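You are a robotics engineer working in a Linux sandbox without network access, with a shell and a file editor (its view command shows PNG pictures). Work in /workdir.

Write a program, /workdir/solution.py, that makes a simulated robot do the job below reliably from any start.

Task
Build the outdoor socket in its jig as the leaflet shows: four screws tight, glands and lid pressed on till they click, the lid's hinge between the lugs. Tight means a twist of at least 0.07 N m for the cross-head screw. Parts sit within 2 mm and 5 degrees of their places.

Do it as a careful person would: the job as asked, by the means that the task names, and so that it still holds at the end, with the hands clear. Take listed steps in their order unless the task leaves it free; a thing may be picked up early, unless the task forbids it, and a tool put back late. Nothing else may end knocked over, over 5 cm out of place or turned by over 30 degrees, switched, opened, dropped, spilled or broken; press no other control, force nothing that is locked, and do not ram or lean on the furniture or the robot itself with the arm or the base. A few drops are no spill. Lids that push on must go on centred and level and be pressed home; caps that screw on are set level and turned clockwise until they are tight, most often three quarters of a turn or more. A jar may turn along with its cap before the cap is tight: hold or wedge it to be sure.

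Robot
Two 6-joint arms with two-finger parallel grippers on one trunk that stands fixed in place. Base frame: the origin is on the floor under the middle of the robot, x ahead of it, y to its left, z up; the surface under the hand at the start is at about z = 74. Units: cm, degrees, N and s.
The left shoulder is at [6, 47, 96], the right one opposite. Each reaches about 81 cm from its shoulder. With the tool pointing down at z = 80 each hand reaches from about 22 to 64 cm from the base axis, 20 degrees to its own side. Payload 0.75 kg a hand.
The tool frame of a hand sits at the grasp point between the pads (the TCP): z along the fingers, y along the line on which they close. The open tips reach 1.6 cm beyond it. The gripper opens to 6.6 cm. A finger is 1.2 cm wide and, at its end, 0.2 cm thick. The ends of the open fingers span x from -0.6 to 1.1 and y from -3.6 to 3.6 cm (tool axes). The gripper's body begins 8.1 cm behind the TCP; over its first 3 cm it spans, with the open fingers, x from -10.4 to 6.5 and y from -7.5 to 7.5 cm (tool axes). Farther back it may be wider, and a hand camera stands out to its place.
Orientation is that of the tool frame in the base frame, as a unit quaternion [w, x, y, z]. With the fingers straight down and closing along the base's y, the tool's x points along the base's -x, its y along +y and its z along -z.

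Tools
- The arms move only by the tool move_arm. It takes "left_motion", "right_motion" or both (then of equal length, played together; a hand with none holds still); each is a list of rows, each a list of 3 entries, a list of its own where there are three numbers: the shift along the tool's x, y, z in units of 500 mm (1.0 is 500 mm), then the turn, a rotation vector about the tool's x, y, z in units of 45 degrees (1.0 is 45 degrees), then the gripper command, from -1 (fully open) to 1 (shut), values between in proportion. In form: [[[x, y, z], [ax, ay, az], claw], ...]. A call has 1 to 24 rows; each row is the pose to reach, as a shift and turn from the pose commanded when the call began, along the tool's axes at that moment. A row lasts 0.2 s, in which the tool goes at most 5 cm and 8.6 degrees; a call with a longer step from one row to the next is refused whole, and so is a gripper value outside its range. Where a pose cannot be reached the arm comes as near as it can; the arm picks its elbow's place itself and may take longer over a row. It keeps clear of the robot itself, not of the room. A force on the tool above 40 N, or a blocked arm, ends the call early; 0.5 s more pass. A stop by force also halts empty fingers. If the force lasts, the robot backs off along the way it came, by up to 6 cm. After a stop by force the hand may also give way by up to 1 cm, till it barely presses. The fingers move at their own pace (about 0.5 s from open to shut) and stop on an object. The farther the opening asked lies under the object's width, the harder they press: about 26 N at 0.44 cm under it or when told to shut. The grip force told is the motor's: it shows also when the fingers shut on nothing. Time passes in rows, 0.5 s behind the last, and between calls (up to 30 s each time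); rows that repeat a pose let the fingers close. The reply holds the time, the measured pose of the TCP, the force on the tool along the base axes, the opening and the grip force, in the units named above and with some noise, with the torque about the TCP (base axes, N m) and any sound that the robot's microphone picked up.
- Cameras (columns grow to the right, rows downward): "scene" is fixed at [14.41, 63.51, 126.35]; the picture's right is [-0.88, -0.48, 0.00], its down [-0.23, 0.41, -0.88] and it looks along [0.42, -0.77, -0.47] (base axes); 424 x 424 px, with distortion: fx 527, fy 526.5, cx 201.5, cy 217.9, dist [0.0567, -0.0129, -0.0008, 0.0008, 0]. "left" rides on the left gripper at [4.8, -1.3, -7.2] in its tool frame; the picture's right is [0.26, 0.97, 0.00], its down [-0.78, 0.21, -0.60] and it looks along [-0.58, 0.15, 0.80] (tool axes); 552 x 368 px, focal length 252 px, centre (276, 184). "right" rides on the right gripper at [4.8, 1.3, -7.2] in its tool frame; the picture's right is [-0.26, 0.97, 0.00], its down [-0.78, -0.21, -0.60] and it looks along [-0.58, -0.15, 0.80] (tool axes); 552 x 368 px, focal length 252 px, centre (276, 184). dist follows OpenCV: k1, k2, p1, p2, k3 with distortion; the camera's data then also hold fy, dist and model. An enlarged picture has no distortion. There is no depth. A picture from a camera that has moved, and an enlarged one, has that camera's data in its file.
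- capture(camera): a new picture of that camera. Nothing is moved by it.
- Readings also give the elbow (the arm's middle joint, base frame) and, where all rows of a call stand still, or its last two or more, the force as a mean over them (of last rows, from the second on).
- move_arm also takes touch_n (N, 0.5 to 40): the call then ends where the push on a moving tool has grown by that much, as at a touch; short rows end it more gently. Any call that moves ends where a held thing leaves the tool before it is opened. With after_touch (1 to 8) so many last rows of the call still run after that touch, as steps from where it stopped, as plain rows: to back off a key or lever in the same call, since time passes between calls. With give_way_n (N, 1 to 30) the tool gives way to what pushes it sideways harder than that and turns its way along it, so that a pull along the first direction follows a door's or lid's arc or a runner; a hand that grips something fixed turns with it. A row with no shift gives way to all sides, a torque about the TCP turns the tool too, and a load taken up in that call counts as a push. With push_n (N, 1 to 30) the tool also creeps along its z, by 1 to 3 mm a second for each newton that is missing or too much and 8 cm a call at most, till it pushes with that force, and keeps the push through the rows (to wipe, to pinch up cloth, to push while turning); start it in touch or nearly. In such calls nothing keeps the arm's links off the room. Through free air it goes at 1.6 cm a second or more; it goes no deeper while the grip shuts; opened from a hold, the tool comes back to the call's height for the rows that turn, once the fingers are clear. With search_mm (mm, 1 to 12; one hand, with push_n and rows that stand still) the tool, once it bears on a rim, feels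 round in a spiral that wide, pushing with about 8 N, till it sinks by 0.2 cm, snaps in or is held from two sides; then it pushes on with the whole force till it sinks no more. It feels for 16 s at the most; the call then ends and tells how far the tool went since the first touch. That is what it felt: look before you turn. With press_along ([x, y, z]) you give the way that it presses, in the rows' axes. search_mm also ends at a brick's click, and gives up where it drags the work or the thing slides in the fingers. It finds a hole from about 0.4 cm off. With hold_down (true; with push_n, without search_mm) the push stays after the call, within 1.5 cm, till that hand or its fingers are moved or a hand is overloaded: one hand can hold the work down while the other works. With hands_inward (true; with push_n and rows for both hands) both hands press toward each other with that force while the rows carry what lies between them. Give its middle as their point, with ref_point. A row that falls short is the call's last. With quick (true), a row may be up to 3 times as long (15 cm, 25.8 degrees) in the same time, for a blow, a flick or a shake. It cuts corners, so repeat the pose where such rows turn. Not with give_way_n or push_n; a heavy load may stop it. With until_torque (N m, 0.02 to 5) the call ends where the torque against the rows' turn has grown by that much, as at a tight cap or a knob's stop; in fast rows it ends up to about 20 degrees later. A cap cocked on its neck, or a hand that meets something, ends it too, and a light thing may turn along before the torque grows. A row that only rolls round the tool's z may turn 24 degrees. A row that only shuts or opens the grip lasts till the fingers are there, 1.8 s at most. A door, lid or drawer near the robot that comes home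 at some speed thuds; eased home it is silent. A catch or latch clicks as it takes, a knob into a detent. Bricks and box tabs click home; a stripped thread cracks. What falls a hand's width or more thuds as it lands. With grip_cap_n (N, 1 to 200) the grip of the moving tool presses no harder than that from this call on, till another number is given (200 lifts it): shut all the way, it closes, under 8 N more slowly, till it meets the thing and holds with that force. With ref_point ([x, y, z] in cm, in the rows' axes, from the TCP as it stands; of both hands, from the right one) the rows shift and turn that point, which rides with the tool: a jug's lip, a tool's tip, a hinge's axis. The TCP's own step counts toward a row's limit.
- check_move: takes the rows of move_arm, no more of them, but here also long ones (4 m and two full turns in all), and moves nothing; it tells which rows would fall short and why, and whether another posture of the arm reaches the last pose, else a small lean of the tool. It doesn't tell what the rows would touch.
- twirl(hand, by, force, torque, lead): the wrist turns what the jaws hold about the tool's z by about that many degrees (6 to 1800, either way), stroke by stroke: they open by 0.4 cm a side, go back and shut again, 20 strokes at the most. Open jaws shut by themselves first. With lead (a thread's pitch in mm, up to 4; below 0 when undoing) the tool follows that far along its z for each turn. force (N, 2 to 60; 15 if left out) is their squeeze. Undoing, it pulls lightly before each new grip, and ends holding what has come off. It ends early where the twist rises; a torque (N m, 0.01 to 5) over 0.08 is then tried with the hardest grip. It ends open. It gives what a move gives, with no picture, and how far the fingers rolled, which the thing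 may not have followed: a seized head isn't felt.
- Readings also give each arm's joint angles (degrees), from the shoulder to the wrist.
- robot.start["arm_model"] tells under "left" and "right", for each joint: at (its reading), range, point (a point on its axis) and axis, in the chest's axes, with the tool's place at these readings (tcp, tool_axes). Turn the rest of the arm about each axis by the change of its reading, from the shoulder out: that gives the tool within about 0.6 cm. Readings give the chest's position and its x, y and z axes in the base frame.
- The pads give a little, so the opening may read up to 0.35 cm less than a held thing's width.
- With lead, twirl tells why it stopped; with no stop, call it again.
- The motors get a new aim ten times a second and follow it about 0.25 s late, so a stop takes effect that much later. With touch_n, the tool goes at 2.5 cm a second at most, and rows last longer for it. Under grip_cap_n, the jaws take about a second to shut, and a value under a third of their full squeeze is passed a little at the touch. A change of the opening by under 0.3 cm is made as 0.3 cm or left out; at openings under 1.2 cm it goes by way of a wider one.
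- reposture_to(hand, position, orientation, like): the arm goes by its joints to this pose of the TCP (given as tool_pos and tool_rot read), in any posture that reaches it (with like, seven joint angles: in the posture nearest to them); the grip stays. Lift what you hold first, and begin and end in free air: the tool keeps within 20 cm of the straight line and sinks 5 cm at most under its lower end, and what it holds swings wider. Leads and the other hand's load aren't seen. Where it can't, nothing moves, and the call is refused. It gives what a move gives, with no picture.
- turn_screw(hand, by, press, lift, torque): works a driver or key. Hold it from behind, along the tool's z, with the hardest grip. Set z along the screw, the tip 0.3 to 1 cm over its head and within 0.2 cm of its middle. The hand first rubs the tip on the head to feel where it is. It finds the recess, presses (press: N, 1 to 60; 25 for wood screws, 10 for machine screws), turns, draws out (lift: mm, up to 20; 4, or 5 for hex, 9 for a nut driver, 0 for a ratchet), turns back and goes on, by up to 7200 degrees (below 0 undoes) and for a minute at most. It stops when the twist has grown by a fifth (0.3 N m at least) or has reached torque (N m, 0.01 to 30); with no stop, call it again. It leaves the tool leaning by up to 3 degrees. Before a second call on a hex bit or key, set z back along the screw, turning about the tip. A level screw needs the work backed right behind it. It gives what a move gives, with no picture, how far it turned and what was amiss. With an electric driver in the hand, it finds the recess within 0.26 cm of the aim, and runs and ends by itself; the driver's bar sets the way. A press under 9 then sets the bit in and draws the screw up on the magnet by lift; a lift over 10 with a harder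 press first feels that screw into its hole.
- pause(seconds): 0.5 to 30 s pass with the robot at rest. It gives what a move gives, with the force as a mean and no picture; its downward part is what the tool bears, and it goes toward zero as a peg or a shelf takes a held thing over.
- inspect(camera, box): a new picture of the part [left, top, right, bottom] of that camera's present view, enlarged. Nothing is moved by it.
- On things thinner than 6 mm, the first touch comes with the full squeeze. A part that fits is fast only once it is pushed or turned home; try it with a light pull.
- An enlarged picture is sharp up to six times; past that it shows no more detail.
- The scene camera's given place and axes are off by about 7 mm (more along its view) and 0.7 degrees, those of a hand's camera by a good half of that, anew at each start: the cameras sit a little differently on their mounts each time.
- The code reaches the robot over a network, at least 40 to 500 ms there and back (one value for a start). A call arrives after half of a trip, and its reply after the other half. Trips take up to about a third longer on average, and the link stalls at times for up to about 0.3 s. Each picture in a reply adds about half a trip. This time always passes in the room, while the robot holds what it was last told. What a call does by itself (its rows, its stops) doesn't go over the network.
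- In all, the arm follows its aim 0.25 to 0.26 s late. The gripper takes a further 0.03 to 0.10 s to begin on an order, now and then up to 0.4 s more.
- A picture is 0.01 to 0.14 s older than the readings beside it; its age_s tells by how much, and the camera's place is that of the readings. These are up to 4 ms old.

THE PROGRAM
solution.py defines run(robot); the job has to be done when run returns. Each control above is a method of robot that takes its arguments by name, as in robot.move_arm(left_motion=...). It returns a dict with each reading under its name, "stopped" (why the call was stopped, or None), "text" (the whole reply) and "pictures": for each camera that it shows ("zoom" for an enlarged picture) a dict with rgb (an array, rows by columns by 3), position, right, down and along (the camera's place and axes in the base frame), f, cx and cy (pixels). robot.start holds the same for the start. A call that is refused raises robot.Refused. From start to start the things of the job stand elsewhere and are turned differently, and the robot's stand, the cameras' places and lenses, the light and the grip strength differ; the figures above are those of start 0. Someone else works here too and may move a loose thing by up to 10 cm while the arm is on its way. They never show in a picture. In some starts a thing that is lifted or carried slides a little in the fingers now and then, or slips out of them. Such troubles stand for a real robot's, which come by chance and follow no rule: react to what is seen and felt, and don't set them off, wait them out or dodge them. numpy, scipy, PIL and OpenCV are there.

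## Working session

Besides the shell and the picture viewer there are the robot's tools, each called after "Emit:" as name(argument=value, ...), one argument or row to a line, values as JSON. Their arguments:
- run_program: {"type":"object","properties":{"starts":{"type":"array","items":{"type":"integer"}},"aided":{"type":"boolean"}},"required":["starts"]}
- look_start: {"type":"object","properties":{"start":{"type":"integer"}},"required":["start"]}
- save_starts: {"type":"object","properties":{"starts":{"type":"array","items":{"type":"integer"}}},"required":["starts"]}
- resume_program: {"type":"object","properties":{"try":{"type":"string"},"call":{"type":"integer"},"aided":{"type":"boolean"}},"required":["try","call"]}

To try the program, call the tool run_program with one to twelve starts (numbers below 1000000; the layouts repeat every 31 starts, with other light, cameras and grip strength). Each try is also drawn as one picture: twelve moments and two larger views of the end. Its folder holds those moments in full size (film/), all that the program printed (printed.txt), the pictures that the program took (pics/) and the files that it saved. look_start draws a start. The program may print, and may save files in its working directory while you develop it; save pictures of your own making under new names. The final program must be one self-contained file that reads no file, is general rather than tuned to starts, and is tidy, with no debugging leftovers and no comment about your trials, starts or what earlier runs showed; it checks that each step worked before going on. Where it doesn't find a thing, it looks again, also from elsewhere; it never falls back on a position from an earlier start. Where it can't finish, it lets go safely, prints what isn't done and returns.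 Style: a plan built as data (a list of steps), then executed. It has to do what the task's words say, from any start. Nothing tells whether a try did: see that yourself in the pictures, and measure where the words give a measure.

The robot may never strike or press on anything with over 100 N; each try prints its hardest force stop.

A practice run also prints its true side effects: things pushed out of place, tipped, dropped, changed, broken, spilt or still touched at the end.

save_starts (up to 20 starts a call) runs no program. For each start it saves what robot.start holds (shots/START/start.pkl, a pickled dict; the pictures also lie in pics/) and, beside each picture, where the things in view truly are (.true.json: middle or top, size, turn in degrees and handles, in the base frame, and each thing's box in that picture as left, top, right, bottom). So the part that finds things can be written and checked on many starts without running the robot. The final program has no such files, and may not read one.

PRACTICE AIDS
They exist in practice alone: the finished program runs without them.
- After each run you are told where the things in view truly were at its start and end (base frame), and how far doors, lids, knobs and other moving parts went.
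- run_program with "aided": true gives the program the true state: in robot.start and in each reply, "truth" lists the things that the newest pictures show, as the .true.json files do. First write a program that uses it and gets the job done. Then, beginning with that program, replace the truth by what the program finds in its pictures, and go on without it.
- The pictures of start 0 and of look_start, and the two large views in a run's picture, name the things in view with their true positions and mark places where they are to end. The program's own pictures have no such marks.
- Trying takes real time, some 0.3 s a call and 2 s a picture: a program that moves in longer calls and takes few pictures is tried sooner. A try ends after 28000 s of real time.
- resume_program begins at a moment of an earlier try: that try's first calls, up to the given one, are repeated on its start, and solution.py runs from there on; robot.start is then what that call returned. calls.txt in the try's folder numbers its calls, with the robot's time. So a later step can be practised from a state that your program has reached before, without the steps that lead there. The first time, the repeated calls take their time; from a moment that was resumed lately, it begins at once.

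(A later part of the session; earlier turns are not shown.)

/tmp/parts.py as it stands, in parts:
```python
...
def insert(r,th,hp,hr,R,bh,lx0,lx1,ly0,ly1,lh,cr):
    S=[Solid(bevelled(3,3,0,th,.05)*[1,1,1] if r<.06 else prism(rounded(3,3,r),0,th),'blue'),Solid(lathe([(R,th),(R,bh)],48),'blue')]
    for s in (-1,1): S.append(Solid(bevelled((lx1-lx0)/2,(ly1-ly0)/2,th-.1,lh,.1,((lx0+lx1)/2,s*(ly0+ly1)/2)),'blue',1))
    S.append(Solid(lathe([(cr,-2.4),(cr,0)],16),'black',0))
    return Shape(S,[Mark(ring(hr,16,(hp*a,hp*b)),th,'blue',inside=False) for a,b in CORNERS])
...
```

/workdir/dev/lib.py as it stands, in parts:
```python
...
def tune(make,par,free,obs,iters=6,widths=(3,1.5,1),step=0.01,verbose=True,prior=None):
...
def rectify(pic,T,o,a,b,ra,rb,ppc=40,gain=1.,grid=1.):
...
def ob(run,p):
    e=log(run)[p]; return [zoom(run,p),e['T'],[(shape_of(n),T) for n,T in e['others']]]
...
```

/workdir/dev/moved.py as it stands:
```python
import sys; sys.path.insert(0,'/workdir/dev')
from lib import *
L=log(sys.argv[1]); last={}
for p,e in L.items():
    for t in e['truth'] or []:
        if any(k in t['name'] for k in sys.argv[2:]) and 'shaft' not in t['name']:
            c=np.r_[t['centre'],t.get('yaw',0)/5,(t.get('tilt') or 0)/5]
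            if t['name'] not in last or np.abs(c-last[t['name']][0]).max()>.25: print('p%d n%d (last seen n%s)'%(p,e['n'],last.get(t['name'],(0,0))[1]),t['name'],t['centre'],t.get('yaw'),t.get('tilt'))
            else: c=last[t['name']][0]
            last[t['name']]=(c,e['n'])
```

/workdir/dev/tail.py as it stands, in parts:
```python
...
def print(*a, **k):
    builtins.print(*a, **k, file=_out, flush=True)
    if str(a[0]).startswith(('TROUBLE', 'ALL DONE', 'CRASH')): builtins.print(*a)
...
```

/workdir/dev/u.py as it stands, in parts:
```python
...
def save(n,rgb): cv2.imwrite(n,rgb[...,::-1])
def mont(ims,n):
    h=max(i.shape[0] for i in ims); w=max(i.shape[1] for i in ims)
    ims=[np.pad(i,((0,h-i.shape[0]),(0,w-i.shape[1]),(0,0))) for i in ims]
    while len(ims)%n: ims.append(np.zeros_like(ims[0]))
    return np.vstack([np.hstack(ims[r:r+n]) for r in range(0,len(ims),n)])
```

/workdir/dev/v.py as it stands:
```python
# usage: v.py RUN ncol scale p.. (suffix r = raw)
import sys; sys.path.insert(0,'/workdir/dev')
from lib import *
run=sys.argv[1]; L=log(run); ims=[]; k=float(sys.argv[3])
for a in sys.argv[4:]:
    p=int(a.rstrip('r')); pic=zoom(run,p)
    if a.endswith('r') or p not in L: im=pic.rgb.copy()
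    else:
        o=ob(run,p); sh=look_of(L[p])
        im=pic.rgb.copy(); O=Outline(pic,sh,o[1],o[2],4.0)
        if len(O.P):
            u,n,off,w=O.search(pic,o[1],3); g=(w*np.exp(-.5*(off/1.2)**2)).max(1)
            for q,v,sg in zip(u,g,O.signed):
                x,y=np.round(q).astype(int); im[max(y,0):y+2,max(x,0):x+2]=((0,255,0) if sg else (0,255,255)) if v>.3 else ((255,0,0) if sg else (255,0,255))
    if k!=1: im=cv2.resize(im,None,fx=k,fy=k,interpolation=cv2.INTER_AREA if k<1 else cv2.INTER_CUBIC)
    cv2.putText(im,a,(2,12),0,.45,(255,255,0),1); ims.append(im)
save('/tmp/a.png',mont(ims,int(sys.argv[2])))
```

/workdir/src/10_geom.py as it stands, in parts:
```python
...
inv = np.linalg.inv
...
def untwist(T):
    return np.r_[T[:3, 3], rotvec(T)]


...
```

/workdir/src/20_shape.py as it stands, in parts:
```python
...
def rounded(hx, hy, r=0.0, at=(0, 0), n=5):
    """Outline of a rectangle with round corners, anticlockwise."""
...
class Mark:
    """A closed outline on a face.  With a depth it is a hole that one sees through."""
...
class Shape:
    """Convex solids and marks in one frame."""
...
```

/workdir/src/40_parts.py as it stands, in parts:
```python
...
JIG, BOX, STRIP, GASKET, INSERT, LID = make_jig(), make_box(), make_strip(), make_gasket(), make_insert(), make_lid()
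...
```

View /tmp/a.png

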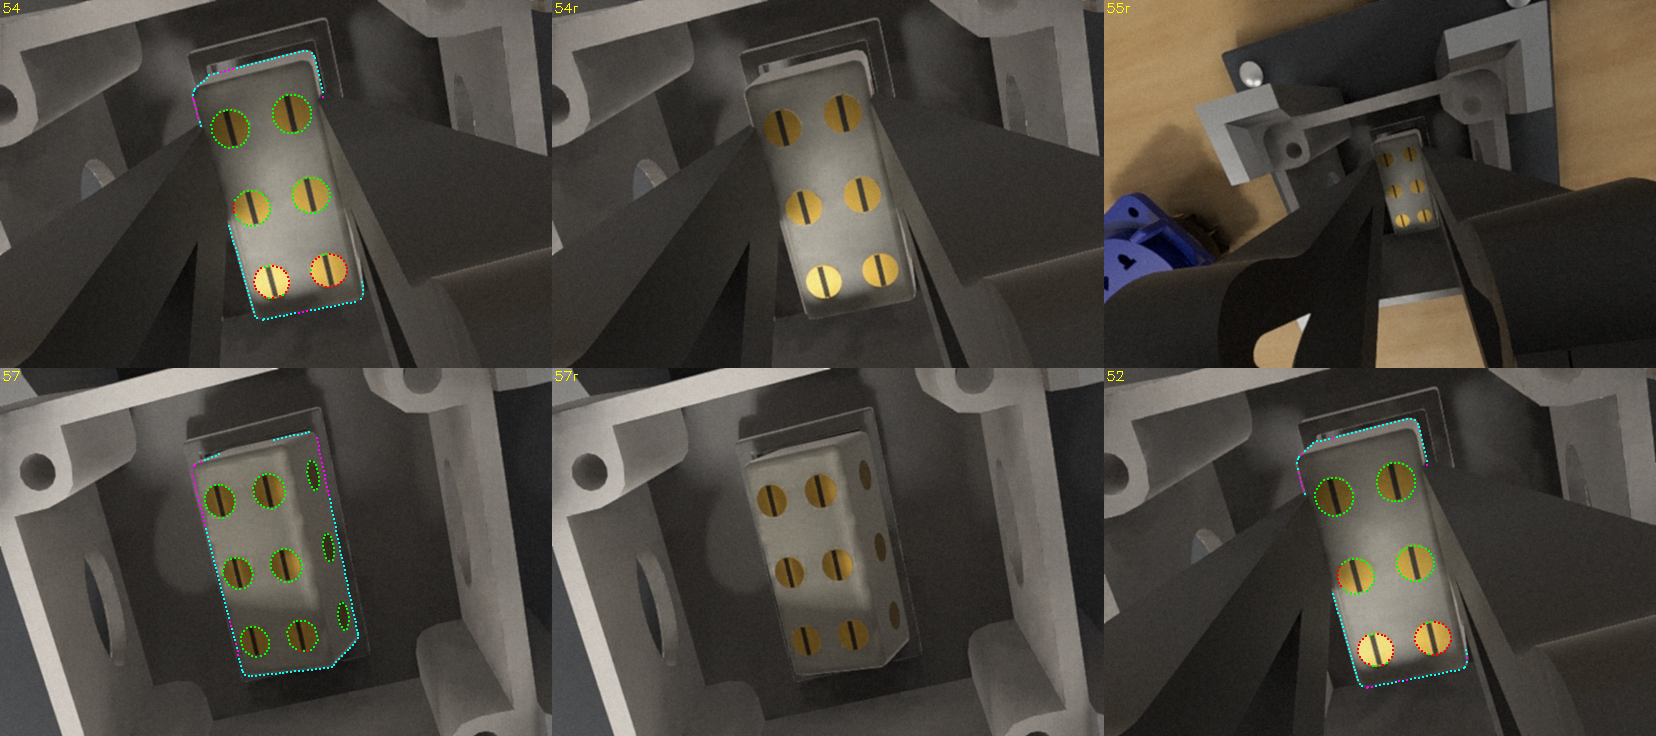

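```bash
cd /workdir && export OMP_NUM_THREADS=1 OPENBLAS_NUM_THREADS=1 && grep -h "sees box" runs/050_start{21,26,17,3,1}/dev.txt | cut -c1-100 | head -60 | awk '{print}' | tail -45; grep -n "misfit box" -B1 runs/050_start*/dev.txt | cut -c1-140
```

```text
  [63 p24] r sees box 0.70 n899 reach 0.2 d [ 0.01 -0.    0.  ] [-0.  -0.1  0. ]
  [86 p27] r sees box 0.70 n807 reach 0.6 d [-0.01 -0.05 -0.03] [-0.3  0.5 -0.4]
  [182 p56] r sees box 0.80 n860 reach 0.4 d [-0.05 -0.08 -0.02] [-0.5  0.1 -0.1]
  [21 p9] r sees box 0.92 n1006 reach 1.0 d [-0.09 -0.23  0.1 ] [-0.4 -0.2  9.5]
  [40 p18] r sees box 0.94 n533 reach 3.3 d [ 0.51 -0.82 -0.1 ] [-2.  -0.3 -1.2]
  [42 p19] r sees box 0.80 n858 reach 0.5 d [-0.07  0.02 -0.01] [0.2 0.5 0.1]
  [44 p20] r sees box 0.80 n901 reach 0.2 d [0.01 0.01 0.03] [-0.   0.1 -0. ]
  [51 p21] r sees box 0.73 n912 reach 0.3 d [-0.   -0.02 -0.04] [ 0.1 -0.   0.1]
  [59 p23] r sees box 0.76 n915 reach 0.2 d [0.   0.01 0.  ] [ 0.1 -0.  -0. ]
  [63 p25] r sees box 0.74 n914 reach 0.2 d [ 0.  0. -0.] [ 0. -0. -0.]
  [85 p28] r sees box 0.83 n815 reach 0.6 d [-0.02 -0.03 -0.03] [-0.5  0.4  0.3]
  [158 p48] r sees box 0.81 n819 reach 0.4 d [-0.04  0.04  0.  ] [0.  0.1 0.5]
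  [17 p7] r sees box 0.80 n962 reach 1.0 d [-0.16 -0.27 -0.12] [-1.2 -0.2 -0.7]
  [59 p27] r sees box 0.92 n550 reach 3.3 d [-0.01  0.2  -0.35] [-0.6 -0.7  0.4]
  [61 p28] r sees box 0.81 n875 reach 0.5 d [ 0.01 -0.    0.01] [ 0.2  0.4 -0. ]
  [66 p29] r sees box 0.72 n909 reach 0.3 d [-0.01  0.02 -0.  ] [ 0.   0.2 -0.5]
  [74 p31] r sees box 0.72 n912 reach 0.2 d [ 0. -0.  0.] [-0. -0. -0.]
  [82 p33] r sees box 0.72 n911 reach 0.2 d [ 0.01  0.   -0.  ] [ 0.  -0.1 -0. ]
  [104 p36] r sees box 0.71 n813 reach 0.6 d [-0.05  0.07 -0.02] [ 0.5  0.3 -0. ]
  [158 p53] r sees box 0.83 n745 reach 0.4 d [-0.04 -0.02 -0.05] [ 0.1  0.3 -0.3]
  [15 p7] r sees box 0.91 n1076 reach 1.0 d [-0.11 -0.15  0.35] [-2.5  0.   9.6]
  [34 p16] r sees box 0.96 n482 reach 3.3 d [-0.42 -0.21 -1.65] [ 0.2 -0.8  0.2]
  [36 p17] r sees box 0.86 n915 reach 0.5 d [ 0.   -0.01  0.03] [ 0.5 -0.1 -0. ]
  [42 p18] r sees box 0.74 n910 reach 0.3 d [-0.05  0.   -0.02] [-0.   0.   0.4]
  [48 p20] r sees box 0.71 n911 reach 0.2 d [-0.01 -0.   -0.  ] [ 0.  0. -0.]
  [56 p22] r sees box 0.69 n913 reach 0.2 d [-0.  0. -0.] [-0.  0.  0.]
  [65 p25] r sees box 0.76 n802 reach 0.6 d [-0.01  0.02 -0.02] [ 0.5 -0.3 -0. ]
  [112 p40] r sees box 0.78 n840 reach 0.4 d [-0.07  0.01 -0.03] [0.  0.2 0.1]
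  [27 p13] l sees box 0.90 n921 reach 1.0 d [ 0.07  0.1  -0.05] [ 0.7 -0.9  0.8]
  [56 p27] l sees box 0.96 n685 reach 3.3 d [-0.07 -0.91  1.02] [-7.   2.4 -0.6]
  [58 p28] l sees box 0.90 n966 reach 0.6 d [-0.02  0.06 -0.01] [-0.1  0.1 -0.1]
  [60 p29] l sees box 0.90 n1038 reach 0.3 d [0.   0.02 0.01] [-0.1 -0.  -0.1]
  [62 p30] l sees box 0.89 n1021 reach 0.3 d [ 0.01 -0.02 -0.02] [ 0.   0.1 -0. ]
  [68 p31] l sees box 0.87 n1014 reach 0.3 d [-0.02  0.01  0.01] [ 0.   0.  -0.1]
  [73 p32] l sees box 0.87 n1005 reach 0.2 d [ 0.  0. -0.] [-0.  0.  0.]
  [82 p33] l sees box 0.96 n647 reach 3.2 d [0.05 0.05 0.2 ] [-0.6  0.   0.8]
  [89 p34] r sees box 0.95 n547 reach 3.3 d [-0.03  0.04 -0.16] [-0.2 -0.6  0.7]
  [91 p35] r sees box 0.89 n886 reach 0.3 d [ 0.   -0.01 -0.  ] [0.1 0.1 0.1]
  [93 p36] r sees box 0.88 n893 reach 0.3 d [-0.01  0.   -0.01] [ 0.   0.1 -0.1]
  [95 p37] r sees box 0.90 n899 reach 0.3 d [-0.01  0.03  0.01] [ 0.  -0.   0.1]
  [101 p38] r sees box 0.82 n888 reach 0.3 d [ 0.02 -0.05 -0.02] [-0.1 -0.   0. ]
  [109 p40] r sees box 0.66 n889 reach 0.2 d [-0.01  0.01 -0.  ] [ 0.2  0.  -0. ]
  [115 p42] r sees box 0.67 n891 reach 0.2 d [-0.01  0.02 -0.  ] [ 0.2  0.1 -0. ]
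  [137 p45] r sees box 0.69 n809 reach 0.6 d [-0.01  0.07 -0.02] [ 0.4  0.4 -0.1]
  [226 p74] r sees box 0.81 n843 reach 0.4 d [-0.03  0.02 -0.01] [-0.   0.4 -0.3]
runs/050_start1/dev.txt-81-  [137 p45] r sees box 0.69 n809 reach 0.6 d [-0.01  0.07 -0.02] [ 0.4  0.4 -0.1]
runs/050_start1/dev.txt:82:  misfit box [ 0.01 -0.07 -0.02 -0.43 -0.42 -0.08]
--
runs/050_start17/dev.txt-62-  [104 p36] r sees box 0.71 n813 reach 0.6 d [-0.05  0.07 -0.02] [ 0.5  0.3 -0. ]
runs/050_start17/dev.txt:63:  misfit box [-0.05  0.07 -0.02  0.49  0.3  -0.03]
--
runs/050_start21/dev.txt-59-  [86 p27] r sees box 0.70 n807 reach 0.6 d [-0.01 -0.05 -0.03] [-0.3  0.5 -0.4]
runs/050_start21/dev.txt:60:  misfit box [ 0.01  0.05 -0.03  0.29 -0.47 -0.42]
--
runs/050_start26/dev.txt-59-  [85 p28] r sees box 0.83 n815 reach 0.6 d [-0.02 -0.03 -0.03] [-0.5  0.4  0.3]
runs/050_start26/dev.txt:60:  misfit box [-0.02 -0.03 -0.03 -0.46  0.38  0.29]
--
runs/050_start29/dev.txt-101-  [171 p55] r sees box 0.79 n845 reach 0.6 d [ 0.01  0.04 -0.04] [0.  0.7 0. ]
runs/050_start29/dev.txt:102:  misfit box [-0.01 -0.04 -0.04 -0.03 -0.72  0.04]
--
runs/050_start3/dev.txt-43-  [65 p25] r sees box 0.76 n802 reach 0.6 d [-0.01  0.02 -0.02] [ 0.5 -0.3 -0. ]
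runs/050_start3/dev.txt:44:  misfit box [-0.01  0.02 -0.02  0.46 -0.3  -0.04]
```

```bash
cd /workdir && export OMP_NUM_THREADS=1 OPENBLAS_NUM_THREADS=1 && cat > /tmp/t.py <<'E'
import sys; sys.path.insert(0,'/workdir/dev')
from lib import *
ims=[]
for run,p in (('050_start26',28),('050_start3',25),('050_start1',45)):
    pic,T,o=ob(run,p)
    for z in (0.8,):
        ims.append(rectify(pic,T,(0,0,z),X,Y,(-2.6,2.6),(-1.6,1.6),ppc=100,gain=2.2,grid=0.5))
for run,p in (('050_start26',28),('050_start3',25),('050_start1',45)):
    pic,T,o=ob(run,p); print(inv(T)[:3,3])
    ims.append(np.clip(pic.rgb*1.8,0,255).astype(np.uint8)[:, :520])
save('/tmp/a.png',mont(ims,3))
E
python3 /tmp/t.py
```

```text
[ 1.12   1.5   18.382]
[ 1.835 -1.487 23.203]
[-1.707  1.207 18.71 ]
```

View /tmp/a.png

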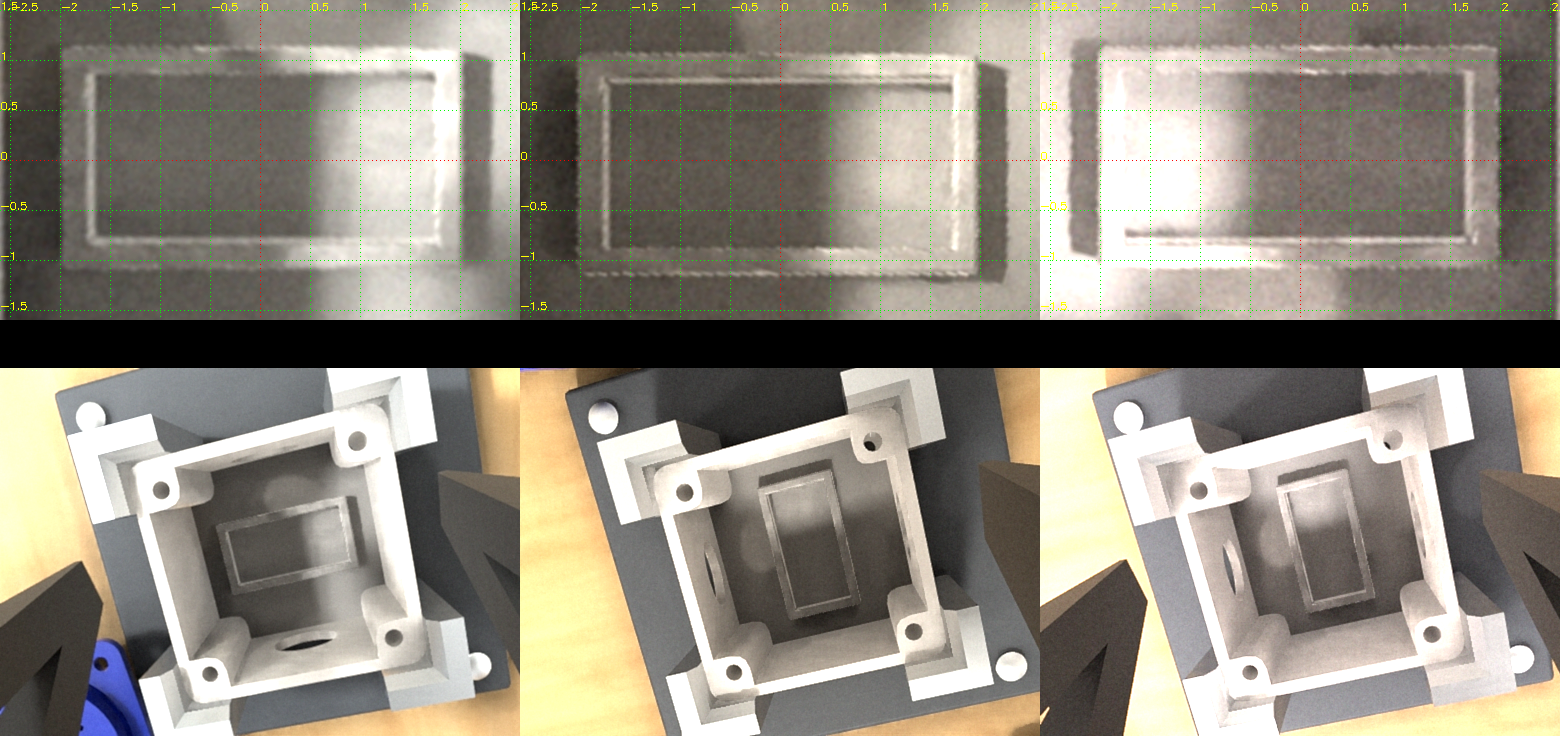

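```bash
cd /workdir && export OMP_NUM_THREADS=1 OPENBLAS_NUM_THREADS=1 && cat > /tmp/t.py <<'E'
import sys; sys.path.insert(0,'/workdir/dev')
from lib import *
obs=[ob(r,p) for r,p in (('050_start26',28),('050_start3',25),('050_start1',45),('050_start21',27),('050_start17',36),('050_start29',55),('050_start1',27),('050_start26',18),('050_start17',27),('050_start3',16),('050_start26',19),('050_start3',17),('050_start1',28))]
def mk(ox,oy,ix,iy,z):
    return Shape(BOX.solids,[m for m in BOX.marks if abs(m.a[0,2]-0.56)>.01 or len(m.a)!=4]+[Mark(rounded(ox,oy),z,'plain'),Mark(rounded(ix,iy),z,'plain')])
print(len(mk(2,1,1,.5,1).marks),len(BOX.marks))
p=tune(mk,dict(ox=2.0,oy=1.1,ix=1.77,iy=.87,z=.8),['ox','oy','ix','iy','z'],obs,iters=6,widths=(1.5,1.0))
for o in obs[:6]:
    J=[T for s,T in o[2] if s is JIG][0]; print(untwist(inv(J)@o[1]))
E
python3 /tmp/t.py
```

```text
11 10
{'ox': 2.001, 'oy': 1.113, 'ix': 1.741, 'iy': 0.817, 'z': 0.753} 
 sd [0.002 0.001 0.002 0.001 0.01 ] 
 scores [0.81 0.75 0.68 0.7  0.71 0.78 0.94 0.93 0.93 0.94 0.79 0.84 0.88]
[-0.014  0.013 -0.024  0.052  0.321  0.273]
[-0.05  -0.035 -0.012 -0.171  0.249  0.025]
[  0.008   0.023  -0.014   0.439   0.242 179.977]
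[  0.005  -0.039  -0.024   0.456   0.142 179.564]
[-0.041  0.023 -0.014 -0.091  0.2    0.015]
[   0.057    0.028   -0.016   -0.334   -0.254 -179.939]
```

```bash
cd /workdir && export OMP_NUM_THREADS=1 OPENBLAS_NUM_THREADS=1 && for s in 17 3 29; do echo == $s; grep -n -i "hole in\|TROUBLE\|CRASH\|driver" runs/050_start$s/dev.txt | cut -c1-170 | (head -14; echo ...; tail -12); done; awk '/STEP 4/,/STEP 5/' runs/050_start17/dev.txt | cut -c1-170
```

```text
== 17
7:STEP 1 find the jig, the parts and the driver
10:  [16 p6] r sees electric driver 0.75 n374 reach 1.0 d [-0.86  0.33 -0.08] [1.1 2.6 1.2]
138:TROUBLE in 4 press in the right gland : the right gland did not click
524:  [700 p206] r sees electric driver 0.87 n249 reach 3.5 d [0.98 0.3  1.07] [-0.  -2.7 -0.7]
525:  [702 p207] r sees electric driver 0.91 n263 reach 0.6 d [ 0.07  0.05 -0.  ] [-0.1 -0.3 -0.6]
526:  [704 p208] r sees electric driver 0.93 n277 reach 0.5 d [ 0.06 -0.   -0.02] [-0.1 -0.  -0.4]
529:  [709 p209] r sees electric driver 0.79 n476 reach 0.6 d [ 0.14  0.04 -0.01] [ 0.3 -0.5 -0.7]
532:  [714 p212] r sees electric driver 0.90 n478 reach 0.2 d [ 0.02  0.02 -0.01] [ 0.  -0.   0.1]
536:  [718 p214] r sees electric driver 0.90 n482 reach 0.2 d [-0.01  0.    0.01] [ 0. -0.  0.]
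549:  [735 p218] r sees electric driver 0.91 n483 reach 0.2 d [ 0.02 -0.01  0.03] [-0.  -0.1 -0.2]
553:  [739 p220] r sees electric driver 0.91 n486 reach 0.2 d [-0.  0. -0.] [0.  0.  0.1]
566:  [754 p224] r sees electric driver 0.89 n476 reach 0.2 d [ 0.06  0.02 -0.01] [ 0.1 -0.2  0.1]
570:  [758 p226] r sees electric driver 0.88 n470 reach 0.2 d [ 0.    0.01 -0.  ] [ 0.  -0.   0.1]
583:  [778 p230] r sees electric driver 0.86 n474 reach 0.2 d [0.11 0.03 0.02] [ 0.1 -0.4  0.2]
...
== 3
7:STEP 1 find the jig, the parts and the driver
10:  [14 p6] r sees electric driver 0.80 n459 reach 1.0 d [-0.37  0.31  0.14] [0.5 0.7 0.5]
235:  [315 p89] r sees electric driver 0.91 n260 reach 3.5 d [-0.83 -1.5  -1.15] [-1.6  1.9  0.7]
236:  [317 p90] r sees electric driver 0.93 n264 reach 0.7 d [0.06 0.01 0.06] [ 0.2 -0.5 -0.5]
237:  [319 p91] r sees electric driver 0.95 n279 reach 0.5 d [0.01 0.04 0.03] [-0.   0.  -0.2]
240:  [324 p92] r sees electric driver 0.81 n494 reach 0.6 d [0.05 0.15 0.02] [0.4 0.  1. ]
241:  [329 p93] r sees electric driver 0.80 n491 reach 0.2 d [-0.02 -0.03 -0.  ] [-0.1  0.1  0.1]
244:  [341 p96] r sees electric driver 0.78 n491 reach 0.2 d [ 0.    0.   -0.03] [ 0.  -0.  -0.2]
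247:  [351 p99] r sees electric driver 0.78 n489 reach 0.2 d [0.01 0.02 0.01] [ 0.1 -0.1 -0.1]
258:  [372 p102] r sees electric driver 0.87 n496 reach 0.2 d [-0.02 -0.03 -0.  ] [-0.2  0.1  0. ]
261:  [385 p105] r sees hole in the tool block 0.99 n31 reach 4.2 d [-0.62  0.31 -0.16] [ 0.1 -0.1  0. ]
262:TROUBLE in 7 set the insert on the gasket : the hole in the tool block does not show
477:  [682 p188] r sees electric driver 0.96 n201 reach 3.5 d [-1.25 -0.81 -1.02] [-2.7  3.4  1.4]
478:  [684 p189] r sees electric driver 0.93 n265 reach 0.6 d [ 0.04  0.08 -0.  ] [ 0.1 -0.2 -0. ]
...
== 29
8:STEP 1 find the jig, the parts and the driver
11:  [17 p7] r sees electric driver 0.72 n473 reach 1.0 d [-0.53  0.2   0.18] [0.3 0.4 0.5]
56:TROUBLE in 2 set the box into the jig : the box slipped out of the fingers
112:  [176 p56] r sees electric driver 0.89 n263 reach 3.5 d [-0.75 -0.01 -0.99] [-0.3  2.   1.9]
113:TROUBLE in 3 lay the terminal strip into its pocket : the right arm cannot go straight to where it should
120:CRASH olution.py", line 1638, in fetch
127:    arm = self.holder(self.driver) or self.take_driver()
129:  File "solution.py", line 1546, in take_driver
...
STEP 4 press in the right gland
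[159] plan ('right gland', (False,), 'right', 30, array([-0.  ,  0.13,  0.6 ]), 'F', array([50.8 , -8.53]), 180, array([-0.  ,  0.87, -0.5 ]), True)
[160] jaws (3.0, 2.97)
  [165 p55] r sees stand 0.85 n279 reach 3.5 d [-0.2   1.1   0.44] [ 2.8 -1.   1.8]
  [166 p56] r sees right gland 0.94 n343 reach 0.5 d [-0. -0. -0.] [-0.6  0.   0. ]
  [168 p57] r sees right gland 0.91 n360 reach 0.5 d [ 0.07  0.02 -0.01] [-0.2  0.2  0. ]
  [170 p58] r sees right gland 0.92 n445 reach 0.3 d [-0.02 -0.01  0.03] [-0.  -0.1  0. ]
[171] settle (array([ 0.01, -0.01,  0.05]), array([0.15, 0.09, 0.  ]))
[173] jaws (0, 2.16)
  [175 p59] r sees right gland 0.79 n327 reach 0.3 d [ 0.01 -0.    0.01] [ 0.3 -0.2 -0. ]
[175] pick (True, 2.16, array([ 0.01,  0.01, -0.03,  0.13, -0.27, -0.03]))
  [179 p60] r sees jig 0.67 n496 reach 2.6 d [-0.7   1.04  0.38] [ 0.8 -0.4  2. ]
  [182 p61] r sees right gland 0.50 n344 reach 0.2 d [-0.02  0.14 -0.02] [-1.9  0.1 -0.7]
  [182 p61] r sees right gland 0.52 n351 reach 0.8 d [ 0.1   0.15 -0.07] [-6.1 -1.3 -9.4]
  [183 p62] r sees jig 0.70 n509 reach 0.9 d [-0.07 -0.12 -0.15] [-0.8 -0.1  0.3]
  line up [ 0.1  -1.   -0.17] [ 0.3  0.2 -0.4]
[188] settle (array([ 0.04, -0.1 , -0.04]), array([ 0.05, -0.09,  0.01]))
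  [189 p63] r sees right gland 0.46 n318 reach 0.2 d [ 0.    0.03 -0.  ] [0.3 0.1 0.2]
  [189 p63] r sees right gland 0.50 n312 reach 0.8 d [0.01 0.34 0.01] [-0.5  1.7  2.4]
  [190 p64] r sees jig 0.57 n652 reach 0.2 d [-0.03  0.03 -0.05] [-0.1  0.   0.1]
  line up [ 0.07 -0.13  0.01] [ 0.2 -0.1 -0.1]
   feel left 1.13 short 1.20 [ 0.07 -1.2  -0.04] [-0.2 -0.4 -0.2]
   feel left 0.93 short 0.97 [ 0.12 -0.97 -0.07] [-0.2 -0.1  0.1]
   feel left 0.73 short 0.93 [ 0.15 -0.93 -0.07] [ 0.2 -0.8 -0.4]
   feel left 0.53 short 0.95 [ 0.26 -0.95 -0.12] [-2.6 -4.9  2.1]
   feel left 0.33 short 0.96 [ 0.3  -0.96 -0.12] [-2.9 -5.6  1.9]
   press 10 [-0.05  0.01  0.  ] [ -2.4 -12.5  -1. ]
   press 14 [-0.1   0.03  0.02] [ -2.8 -16.7  -0.9]
   press 18 [-0.18  0.1   0.01] [ -2.7 -21.   -1.1]
  [199] STOPPED stopped in row 6 (right hand): the arm was blocked; the commanded pose is now the measured one
   press 22 [-0.12  0.1   0.02] [ -4.8 -24.7  -0.4]
  [200] STOPPED stopped in row 6 (right hand): the arm was blocked; the commanded pose is now the measured one
   press 26 [-0.1   0.09  0.03] [  0.2 -23.1  -2.1]
TROUBLE in 4 press in the right gland : the right gland did not click
  [205 p65] r sees jig 0.69 n712 reach 1.0 d [0.14 0.11 0.18] [ 0.5 -0.  -0.3]
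  [208 p66] r sees right gland 0.53 n343 reach 0.2 d [ 0.02 -0.03 -0.01] [ 0.   0.3 -1.1]
  [208 p66] r sees right gland 0.52 n362 reach 0.8 d [ 0.06 -0.05  0.02] [ 2.4  0.7 -3.9]
  [209 p67] r sees jig 0.60 n603 reach 0.8 d [-0.11 -0.1  -0.12] [-0.6  0.   0.3]
  line up [ 0.14 -0.98  0.06] [ 0.6  0.1 -1.3]
[213] settle (array([-0.04, -0.07, -0.01]), array([0.08, 0.02, 0.06]))
  [214 p68] r sees right gland 0.51 n321 reach 0.2 d [0.02 0.29 0.02] [-0.8  0.1  0.6]
  [214 p68] r sees right gland 0.52 n308 reach 0.8 d [0.02 0.35 0.02] [-0.4  1.7  1.2]
  [215 p69] r sees jig 0.59 n656 reach 0.3 d [ 0.01  0.03 -0.08] [ 0.3  0.1 -0. ]
  line up [-0.04 -0.08  0.08] [-0.3 -0.   0.1]
[216] settle (array([-0.06,  0.04, -0.  ]), array([0.1 , 0.17, 0.04]))
  [217 p70] r sees right gland 0.50 n308 reach 0.2 d [0.03 0.31 0.02] [-0.4  0.1  0.6]
  [217 p70] r sees right gland 0.51 n309 reach 0.8 d [0.03 0.37 0.02] [-0.3  1.8  1.1]
  [218 p71] r sees jig 0.59 n667 reach 0.2 d [-0.01  0.05  0.03] [ 0.2 -0.1  0. ]
  line up [-0.06  0.   -0.01] [-0.1  0.2  0. ]
   feel left 1.00 short 1.03 [-0.01 -1.03  0.01] [-0.1  0.4  0.3]
   feel left 0.80 short 0.81 [ 0.   -0.81  0.02] [-0.1  0.2 -0.1]
   feel left 0.60 short 0.66 [ 0.01 -0.66  0.02] [-0.7 -0.2 -0.2]
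   feel left 0.40 short 0.46 [-0.08 -0.46  0.01] [ 0.3  0.2 -0.4]
   feel left 0.20 short 0.28 [-0.02 -0.28  0.04] [-0.2 -0.  -0.3]
   feel left -0.00 short 0.25 [ 0.03 -0.25 -0.06] [-2.4 -2.7  0.8]
   feel left -0.20 short 0.24 [ 0.04 -0.24 -0.1 ] [-4.2 -4.6  1.8]
   feel left -0.40 short 0.22 [ 0.05 -0.22 -0.12] [-5.5 -6.1  3. ]
   press 10 [-0.02  0.03  0.01] [  0.7 -10.6  -1.2]
  [228]  heard: snap
   press 14 [-0.05  0.15  0.02] [  1.  -13.4  -1.4]
[230] jaws (2.63, 2.6)
[232] jaws (6.6, 6.6)
CPU 7
MARK s5 call 232 clock 362.0
STEP 5 press in the left gland
```

```bash
cd /workdir && export OMP_NUM_THREADS=1 OPENBLAS_NUM_THREADS=1 && grep "hole in" runs/050_start{17,3}/dev.txt | cut -c1-170; python3 dev/v.py 050_start17 3 1 59 61 63 59r 61r 63r 68 62 64
```

```text
runs/050_start17/dev.txt:  [799 p234] r sees hole in the tool block 0.00 n0 reach 3.1 d [-0.51  0.07 -0.17] [ 0.2  1.2 -0. ]
runs/050_start17/dev.txt:TROUBLE in 16 put the driver back : the hole in the tool block does not show
runs/050_start17/dev.txt:  [802 p235] r sees hole in the tool block 0.00 n0 reach 3.1 d [-0.55  0.09 -0.18] [ 0.2  1.3 -0. ]
runs/050_start17/dev.txt:TROUBLE in 16 put the driver back : the hole in the tool block does not show
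runs/050_start17/dev.txt:  [805 p236] r sees hole in the tool block 0.00 n0 reach 3.0 d [-0.52  0.11 -0.17] [0.3 1.3 0. ]
runs/050_start17/dev.txt:TROUBLE in 16 put the driver back : the hole in the tool block does not show
runs/050_start3/dev.txt:  [385 p105] r sees hole in the tool block 0.99 n31 reach 4.2 d [-0.62  0.31 -0.16] [ 0.1 -0.1  0. ]
runs/050_start3/dev.txt:TROUBLE in 7 set the insert on the gasket : the hole in the tool block does not show
runs/050_start3/dev.txt:  [782 p216] r sees hole in the tool block 0.97 n47 reach 4.0 d [-0.68  0.66 -0.15] [ 0.3 -0.6  0.2]
runs/050_start3/dev.txt:  [784 p218] r sees hole in the tool block 0.00 n0 reach 2.8 d [ 0. -0. -0.] [ 0.  0. -0.]
runs/050_start3/dev.txt:TROUBLE in 16 put the driver back : the hole in the tool block does not show
runs/050_start3/dev.txt:  [787 p219] r sees hole in the tool block 1.00 n15 reach 4.0 d [-0.7   0.67 -0.17] [-0.  0. -0.]
runs/050_start3/dev.txt:TROUBLE in 16 put the driver back : the hole in the tool block does not show
runs/050_start3/dev.txt:  [790 p220] r sees hole in the tool block 0.99 n29 reach 4.0 d [-0.68  0.66 -0.16] [0.2 0.  0.1]
runs/050_start3/dev.txt:TROUBLE in 16 put the driver back : the hole in the tool block does not show
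```

View /tmp/a.png

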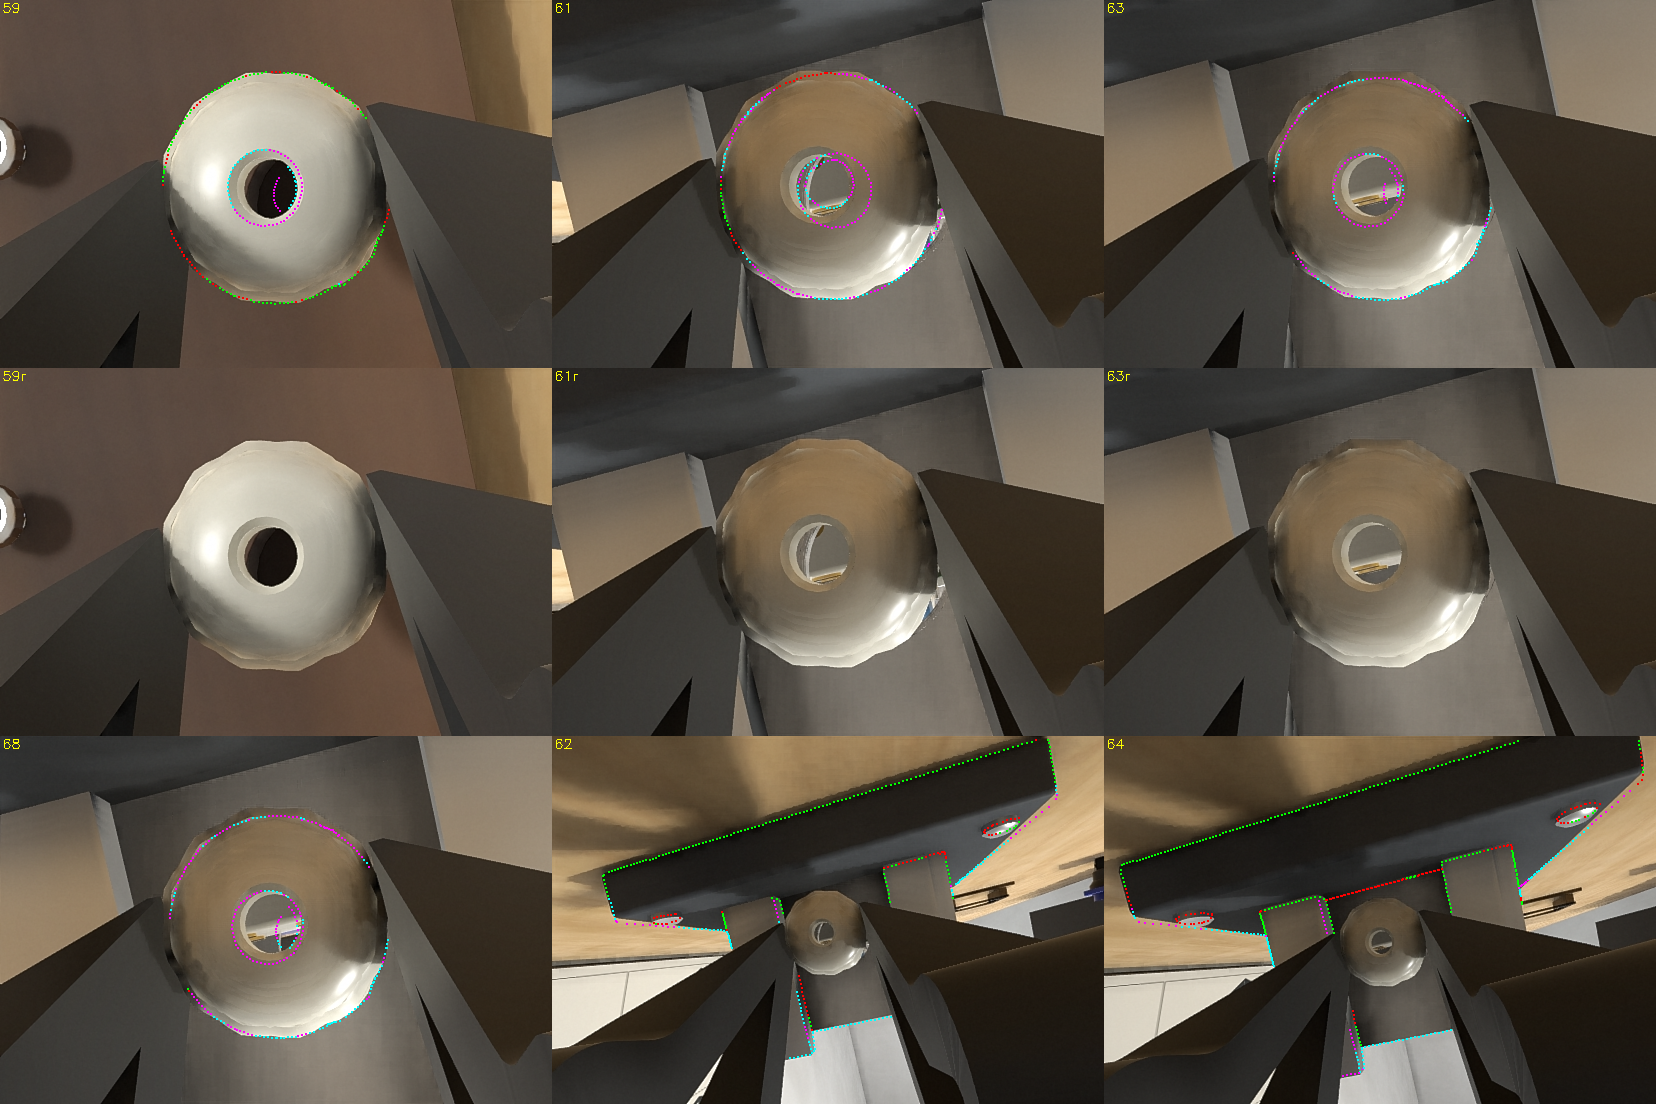

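```bash
cd /workdir && export OMP_NUM_THREADS=1 OPENBLAS_NUM_THREADS=1 && grep -n "insert" runs/050_start3/dev.txt | cut -c1-190; python3 dev/moved.py 050_start3 insert
```

```text
12:  [16 p8] r sees insert 0.74 n452 reach 1.0 d [-0.28  0.07  0.39] [ 1.   1.6 -0.5]
230:STEP 7 set the insert on the gasket
242:  [330 p94] r sees insert 0.95 n211 reach 4.0 d [ 1.03 -1.03  0.88] [ 0.3 -1.3 -1.7]
243:  [336 p95] r sees insert 0.95 n272 reach 2.6 d [ 0.13  0.89 -0.05] [ 0.  -0.2 -0.7]
245:  [342 p97] r sees insert 0.91 n389 reach 4.0 d [-1.46  0.38 -0.8 ] [-0.3  1.7  2.4]
246:  [348 p98] r sees insert 0.87 n403 reach 3.0 d [0.25 0.79 0.05] [-0.1 -0.4 -0.9]
248:  [352 p100] r sees insert 0.91 n454 reach 2.2 d [-0.02 -0.21 -0.05] [-0.2  0.2 -0.5]
249:  [358 p101] r sees insert 0.89 n356 reach 3.0 d [0.03 0.91 0.11] [-0.1 -0.7  1. ]
259:  [373 p103] r sees insert 0.93 n330 reach 4.0 d [ 1.17 -0.57  0.79] [ 1.6 -2.2 -2.1]
260:  [379 p104] r sees insert 0.88 n344 reach 2.8 d [ 0.    0.56 -0.1 ] [-0.7  0.5 -3.9]
262:TROUBLE in 7 set the insert on the gasket : the hole in the tool block does not show
263:[385] plan ('insert', (False,), 'left', 44, array([-0.  ,  0.  ,  0.75]), 'F', array([29., -6.]), -90, array([-0.24, -0.65, -0.72]), False)
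265:  [390 p106] l sees insert 0.93 n417 reach 3.4 d [-0.09  1.89 -0.52] [-2.   0.5 -2.9]
266:  [392 p107] l sees insert 0.94 n789 reach 0.5 d [ 0.09 -0.1   0.04] [-0.   0.1  0.1]
267:  [394 p108] l sees insert 0.92 n774 reach 0.3 d [-0.02 -0.    0.  ] [ 0.   0.  -0.1]
268:  [396 p109] l sees insert 0.93 n778 reach 0.3 d [0.02 0.03 0.  ] [0. 0. 0.]
269:  [398 p110] l sees insert 0.93 n787 reach 0.2 d [-0.02  0.01 -0.01] [-0.  0. -0.]
272:  [410 p111] l sees insert 0.16 n548 reach 0.3 d [-0.04  0.01 -0.05] [-1.  -1.5  3.8]
273:  [410 p111] l sees insert 0.92 n557 reach 0.8 d [-0.06  0.02 -0.04] [ -0.   -0.  -19.9]
275:  [415 p112] l sees insert 0.94 n547 reach 0.2 d [ 0.    0.   -0.01] [-0.2  0.1 -0.1]
281:  [424 p113] l sees insert 0.95 n428 reach 3.2 d [-0.01  0.11  0.58] [ 0.6  1.2 -0.4]
282:[424] plan ('insert', (False,), 'right', 22, array([0.  , 0.  , 0.75]), 'F', array([55.25, -9.65]), 0, array([ 0.37, -0.  , -0.93]), True)
284:  [432 p114] r sees insert 0.93 n103 reach 3.4 d [-0.23  0.25  0.22] [ -0.8  -1.8 170.1]
286:[432] plan ('insert', (False,), 'right', 22, array([-0.  ,  0.  ,  0.75]), 'F', array([55.25, -9.65]), 0, array([ 0.37,  0.07, -0.93]), True)
288:  [437 p115] r sees insert 0.96 n95 reach 3.4 d [ 0.64 -0.18  0.48] [ 0.1 -0.6 -1.1]
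289:  [439 p116] r sees insert 0.97 n122 reach 0.4 d [-0.   -0.02  0.01] [ 0.1 -0.  -0.1]
290:  [441 p117] r sees insert 0.98 n132 reach 0.2 d [ 0.01  0.01 -0.01] [ 0.  -0.   0.1]
293:  [447 p118] r sees insert 0.78 n581 reach 0.3 d [ 0.   -0.03  0.  ] [-0.5 -0.2 -0.2]
296:  [455 p120] r sees insert 0.74 n588 reach 0.2 d [ 0.   -0.01  0.  ] [-0.2  0.4  0. ]
300:  [458 p122] r sees insert 0.72 n586 reach 0.2 d [-0.  0.  0.] [-0.  -0.1  0. ]
303:  [460 p124] r sees insert 0.72 n585 reach 0.2 d [ 0.  0. -0.] [-0.  0. -0.]
307:  [468 p126] r sees insert 0.72 n585 reach 0.2 d [ 0. -0.  0.] [-0.  -0.1 -0. ]
311:  [476 p128] r sees insert 0.64 n588 reach 0.2 d [0.06 0.02 0.03] [ 1.  -2.9 -0.3]
315:  [479 p130] r sees insert 0.68 n588 reach 0.2 d [-0.    0.    0.01] [0.  0.2 0. ]
327:  [491 p133] r sees insert 0.80 n652 reach 0.6 d [-0.07  0.12 -0.11] [0.2 0.2 0.3]
328:  misfit insert [-0.07  0.12 -0.11  0.16  0.24  0.34]
p4 n12 (last seen n0) large socket insert [65.0, -4.6, 76.2] -102.0 0
p95 n336 (last seen n330) large socket insert [65.1, -1.2, 76.2] -94.0 0
p98 n348 (last seen n342) large socket insert [65.3, 2.0, 76.2] -96.0 0
p101 n358 (last seen n352) large socket insert [65.2, 5.3, 76.2] -95.0 0
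p104 n379 (last seen n373) large socket insert [65.3, 8.2, 76.2] -91.0 0
p111 n410 (last seen n398) large socket insert [65.2, 8.6, 78.3] -110.0 1
p112 n415 (last seen n410) large socket insert [29.5, -6.1, 78.7] 178.0 2
p113 n424 (last seen n415) large socket insert [29.4, -6.7, 76.2] 177.0 0
p118 n447 (last seen n441) large socket insert [29.4, -6.8, 79.1] 178.0 1
p119 n452 (last seen n447) large socket insert [51.3, -5.9, 87.4] 90.0 0
p120 n455 (last seen n452) large socket insert [55.0, -10.1, 84.1] 90.0 1
p122 n458 (last seen n456) large socket insert [55.2, -10.0, 83.3] 90.0 0
p126 n468 (last seen n461) large socket insert [55.2, -9.9, 81.0] 90.0 0
p128 n476 (last seen n469) large socket insert [55.5, -10.1, 80.8] 90.0 3
p130 n479 (last seen n477) large socket insert [55.3, -10.0, 80.9] 90.0 0
p132 n490 (last seen n480) large socket insert [55.3, -10.0, 79.9] 90.0 0
```

```bash
cd /workdir && export OMP_NUM_THREADS=1 OPENBLAS_NUM_THREADS=1 && python3 dev/v.py 050_start3 3 1 113 114 115 117 118 128 132 133 133r; sed -n 293,330p runs/050_start3/dev.txt | cut -c1-150
```

```text
  [447 p118] r sees insert 0.78 n581 reach 0.3 d [ 0.   -0.03  0.  ] [-0.5 -0.2 -0.2]
[447] pick (True, 4.4, array([-0.04, -0.01, -0.09, -0.39,  0.57, -0.3 ]))
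  [452 p119] r sees jig 0.74 n785 reach 2.7 d [-0.21  0.07 -0.04] [0.1 0.2 0.8]
  [455 p120] r sees insert 0.74 n588 reach 0.2 d [ 0.   -0.01  0.  ] [-0.2  0.4  0. ]
  [456 p121] r sees jig 0.91 n307 reach 0.6 d [ 0.08 -0.01  0.06] [-0.4 -0.1 -0.4]
  line up [-0.31 -0.1   0.56] [0.2 1.6 0.1]
[457] settle (array([-0.1 , -0.07, -0.18]), array([-0.18,  0.29,  0.02]))
  [458 p122] r sees insert 0.72 n586 reach 0.2 d [-0.  0.  0.] [-0.  -0.1  0. ]
  [459 p123] r sees jig 0.92 n308 reach 0.2 d [-0.02 -0.02 -0.03] [-0.   0.1  0. ]
  line up [-0.11 -0.07 -0.15] [-0.2  0.2  0. ]
  [460 p124] r sees insert 0.72 n585 reach 0.2 d [ 0.  0. -0.] [-0.  0. -0.]
  [461 p125] r sees jig 0.96 n314 reach 0.1 d [-0.    0.01  0.01] [ 0.1 -0.   0. ]
  line up [-0.1  -0.08  2.34] [-0.3  0.2 -0. ]
[467] settle (array([-0.04, -0.  ,  0.03]), array([-0.02,  0.09, -0.08]))
  [468 p126] r sees insert 0.72 n585 reach 0.2 d [ 0. -0.  0.] [-0.  -0.1 -0. ]
  [469 p127] r sees jig 0.93 n532 reach 0.3 d [ 0.05 -0.02 -0.  ] [ 0.1  0.  -0.2]
  line up [-0.09  0.02  0.03] [-0.2 -0.1  0.1]
[475] settle (array([ 0.1 , -0.14, -0.14]), array([-0.07, -0.06,  0.08]))
  [476 p128] r sees insert 0.64 n588 reach 0.2 d [0.06 0.02 0.03] [ 1.  -2.9 -0.3]
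  [477 p129] r sees jig 0.91 n528 reach 0.2 d [ 0.   -0.    0.01] [-0.1 -0.   0.1]
  line up [ 0.31 -0.09 -0.12] [ 1.1 -3.  -0.4]
[478] settle (array([ 0.02, -0.01, -0.06]), array([0.06, 0.22, 0.3 ]))
  [479 p130] r sees insert 0.68 n588 reach 0.2 d [-0.    0.    0.01] [0.  0.2 0. ]
  [480 p131] r sees jig 0.92 n496 reach 0.4 d [ 0.02  0.02 -0.04] [ 0.1 -0.1  0.1]
  line up [-0.02 -0.02 -0.01] [-0.1  0.5  0.2]
   feel left 0.79 short 0.64 [ 0.11 -0.24  0.64] [ 0.4  0.4 -0.2]
   feel left 0.59 short 0.60 [ 0.16 -0.2   0.6 ] [ 0.1 -0.1  0.5]
   feel left 0.39 short 0.59 [ 0.18 -0.18  0.59] [-1.3 -0.8  1.9]
   feel left 0.19 short 0.50 [ 0.21 -0.13  0.5 ] [-1.5 -0.7  2.7]
   feel left -0.01 short 0.46 [ 0.22 -0.09  0.46] [-1.5 -0.3  3.2]
   feel left -0.21 short 0.42 [ 0.21 -0.03  0.42] [-2.9 -1.2  4.7]
[487] jaws (5.8, 5.8)
[489] jaws (6.6, 6.6)
  [490 p132] r sees jig 0.92 n916 reach 0.3 d [-0.03  0.02  0.02] [-0.1  0.   0. ]
  [491 p133] r sees insert 0.80 n652 reach 0.6 d [-0.07  0.12 -0.11] [0.2 0.2 0.3]
  misfit insert [-0.07  0.12 -0.11  0.16  0.24  0.34]
CPU 15
MARK s8 call 491 clock 936.4
```

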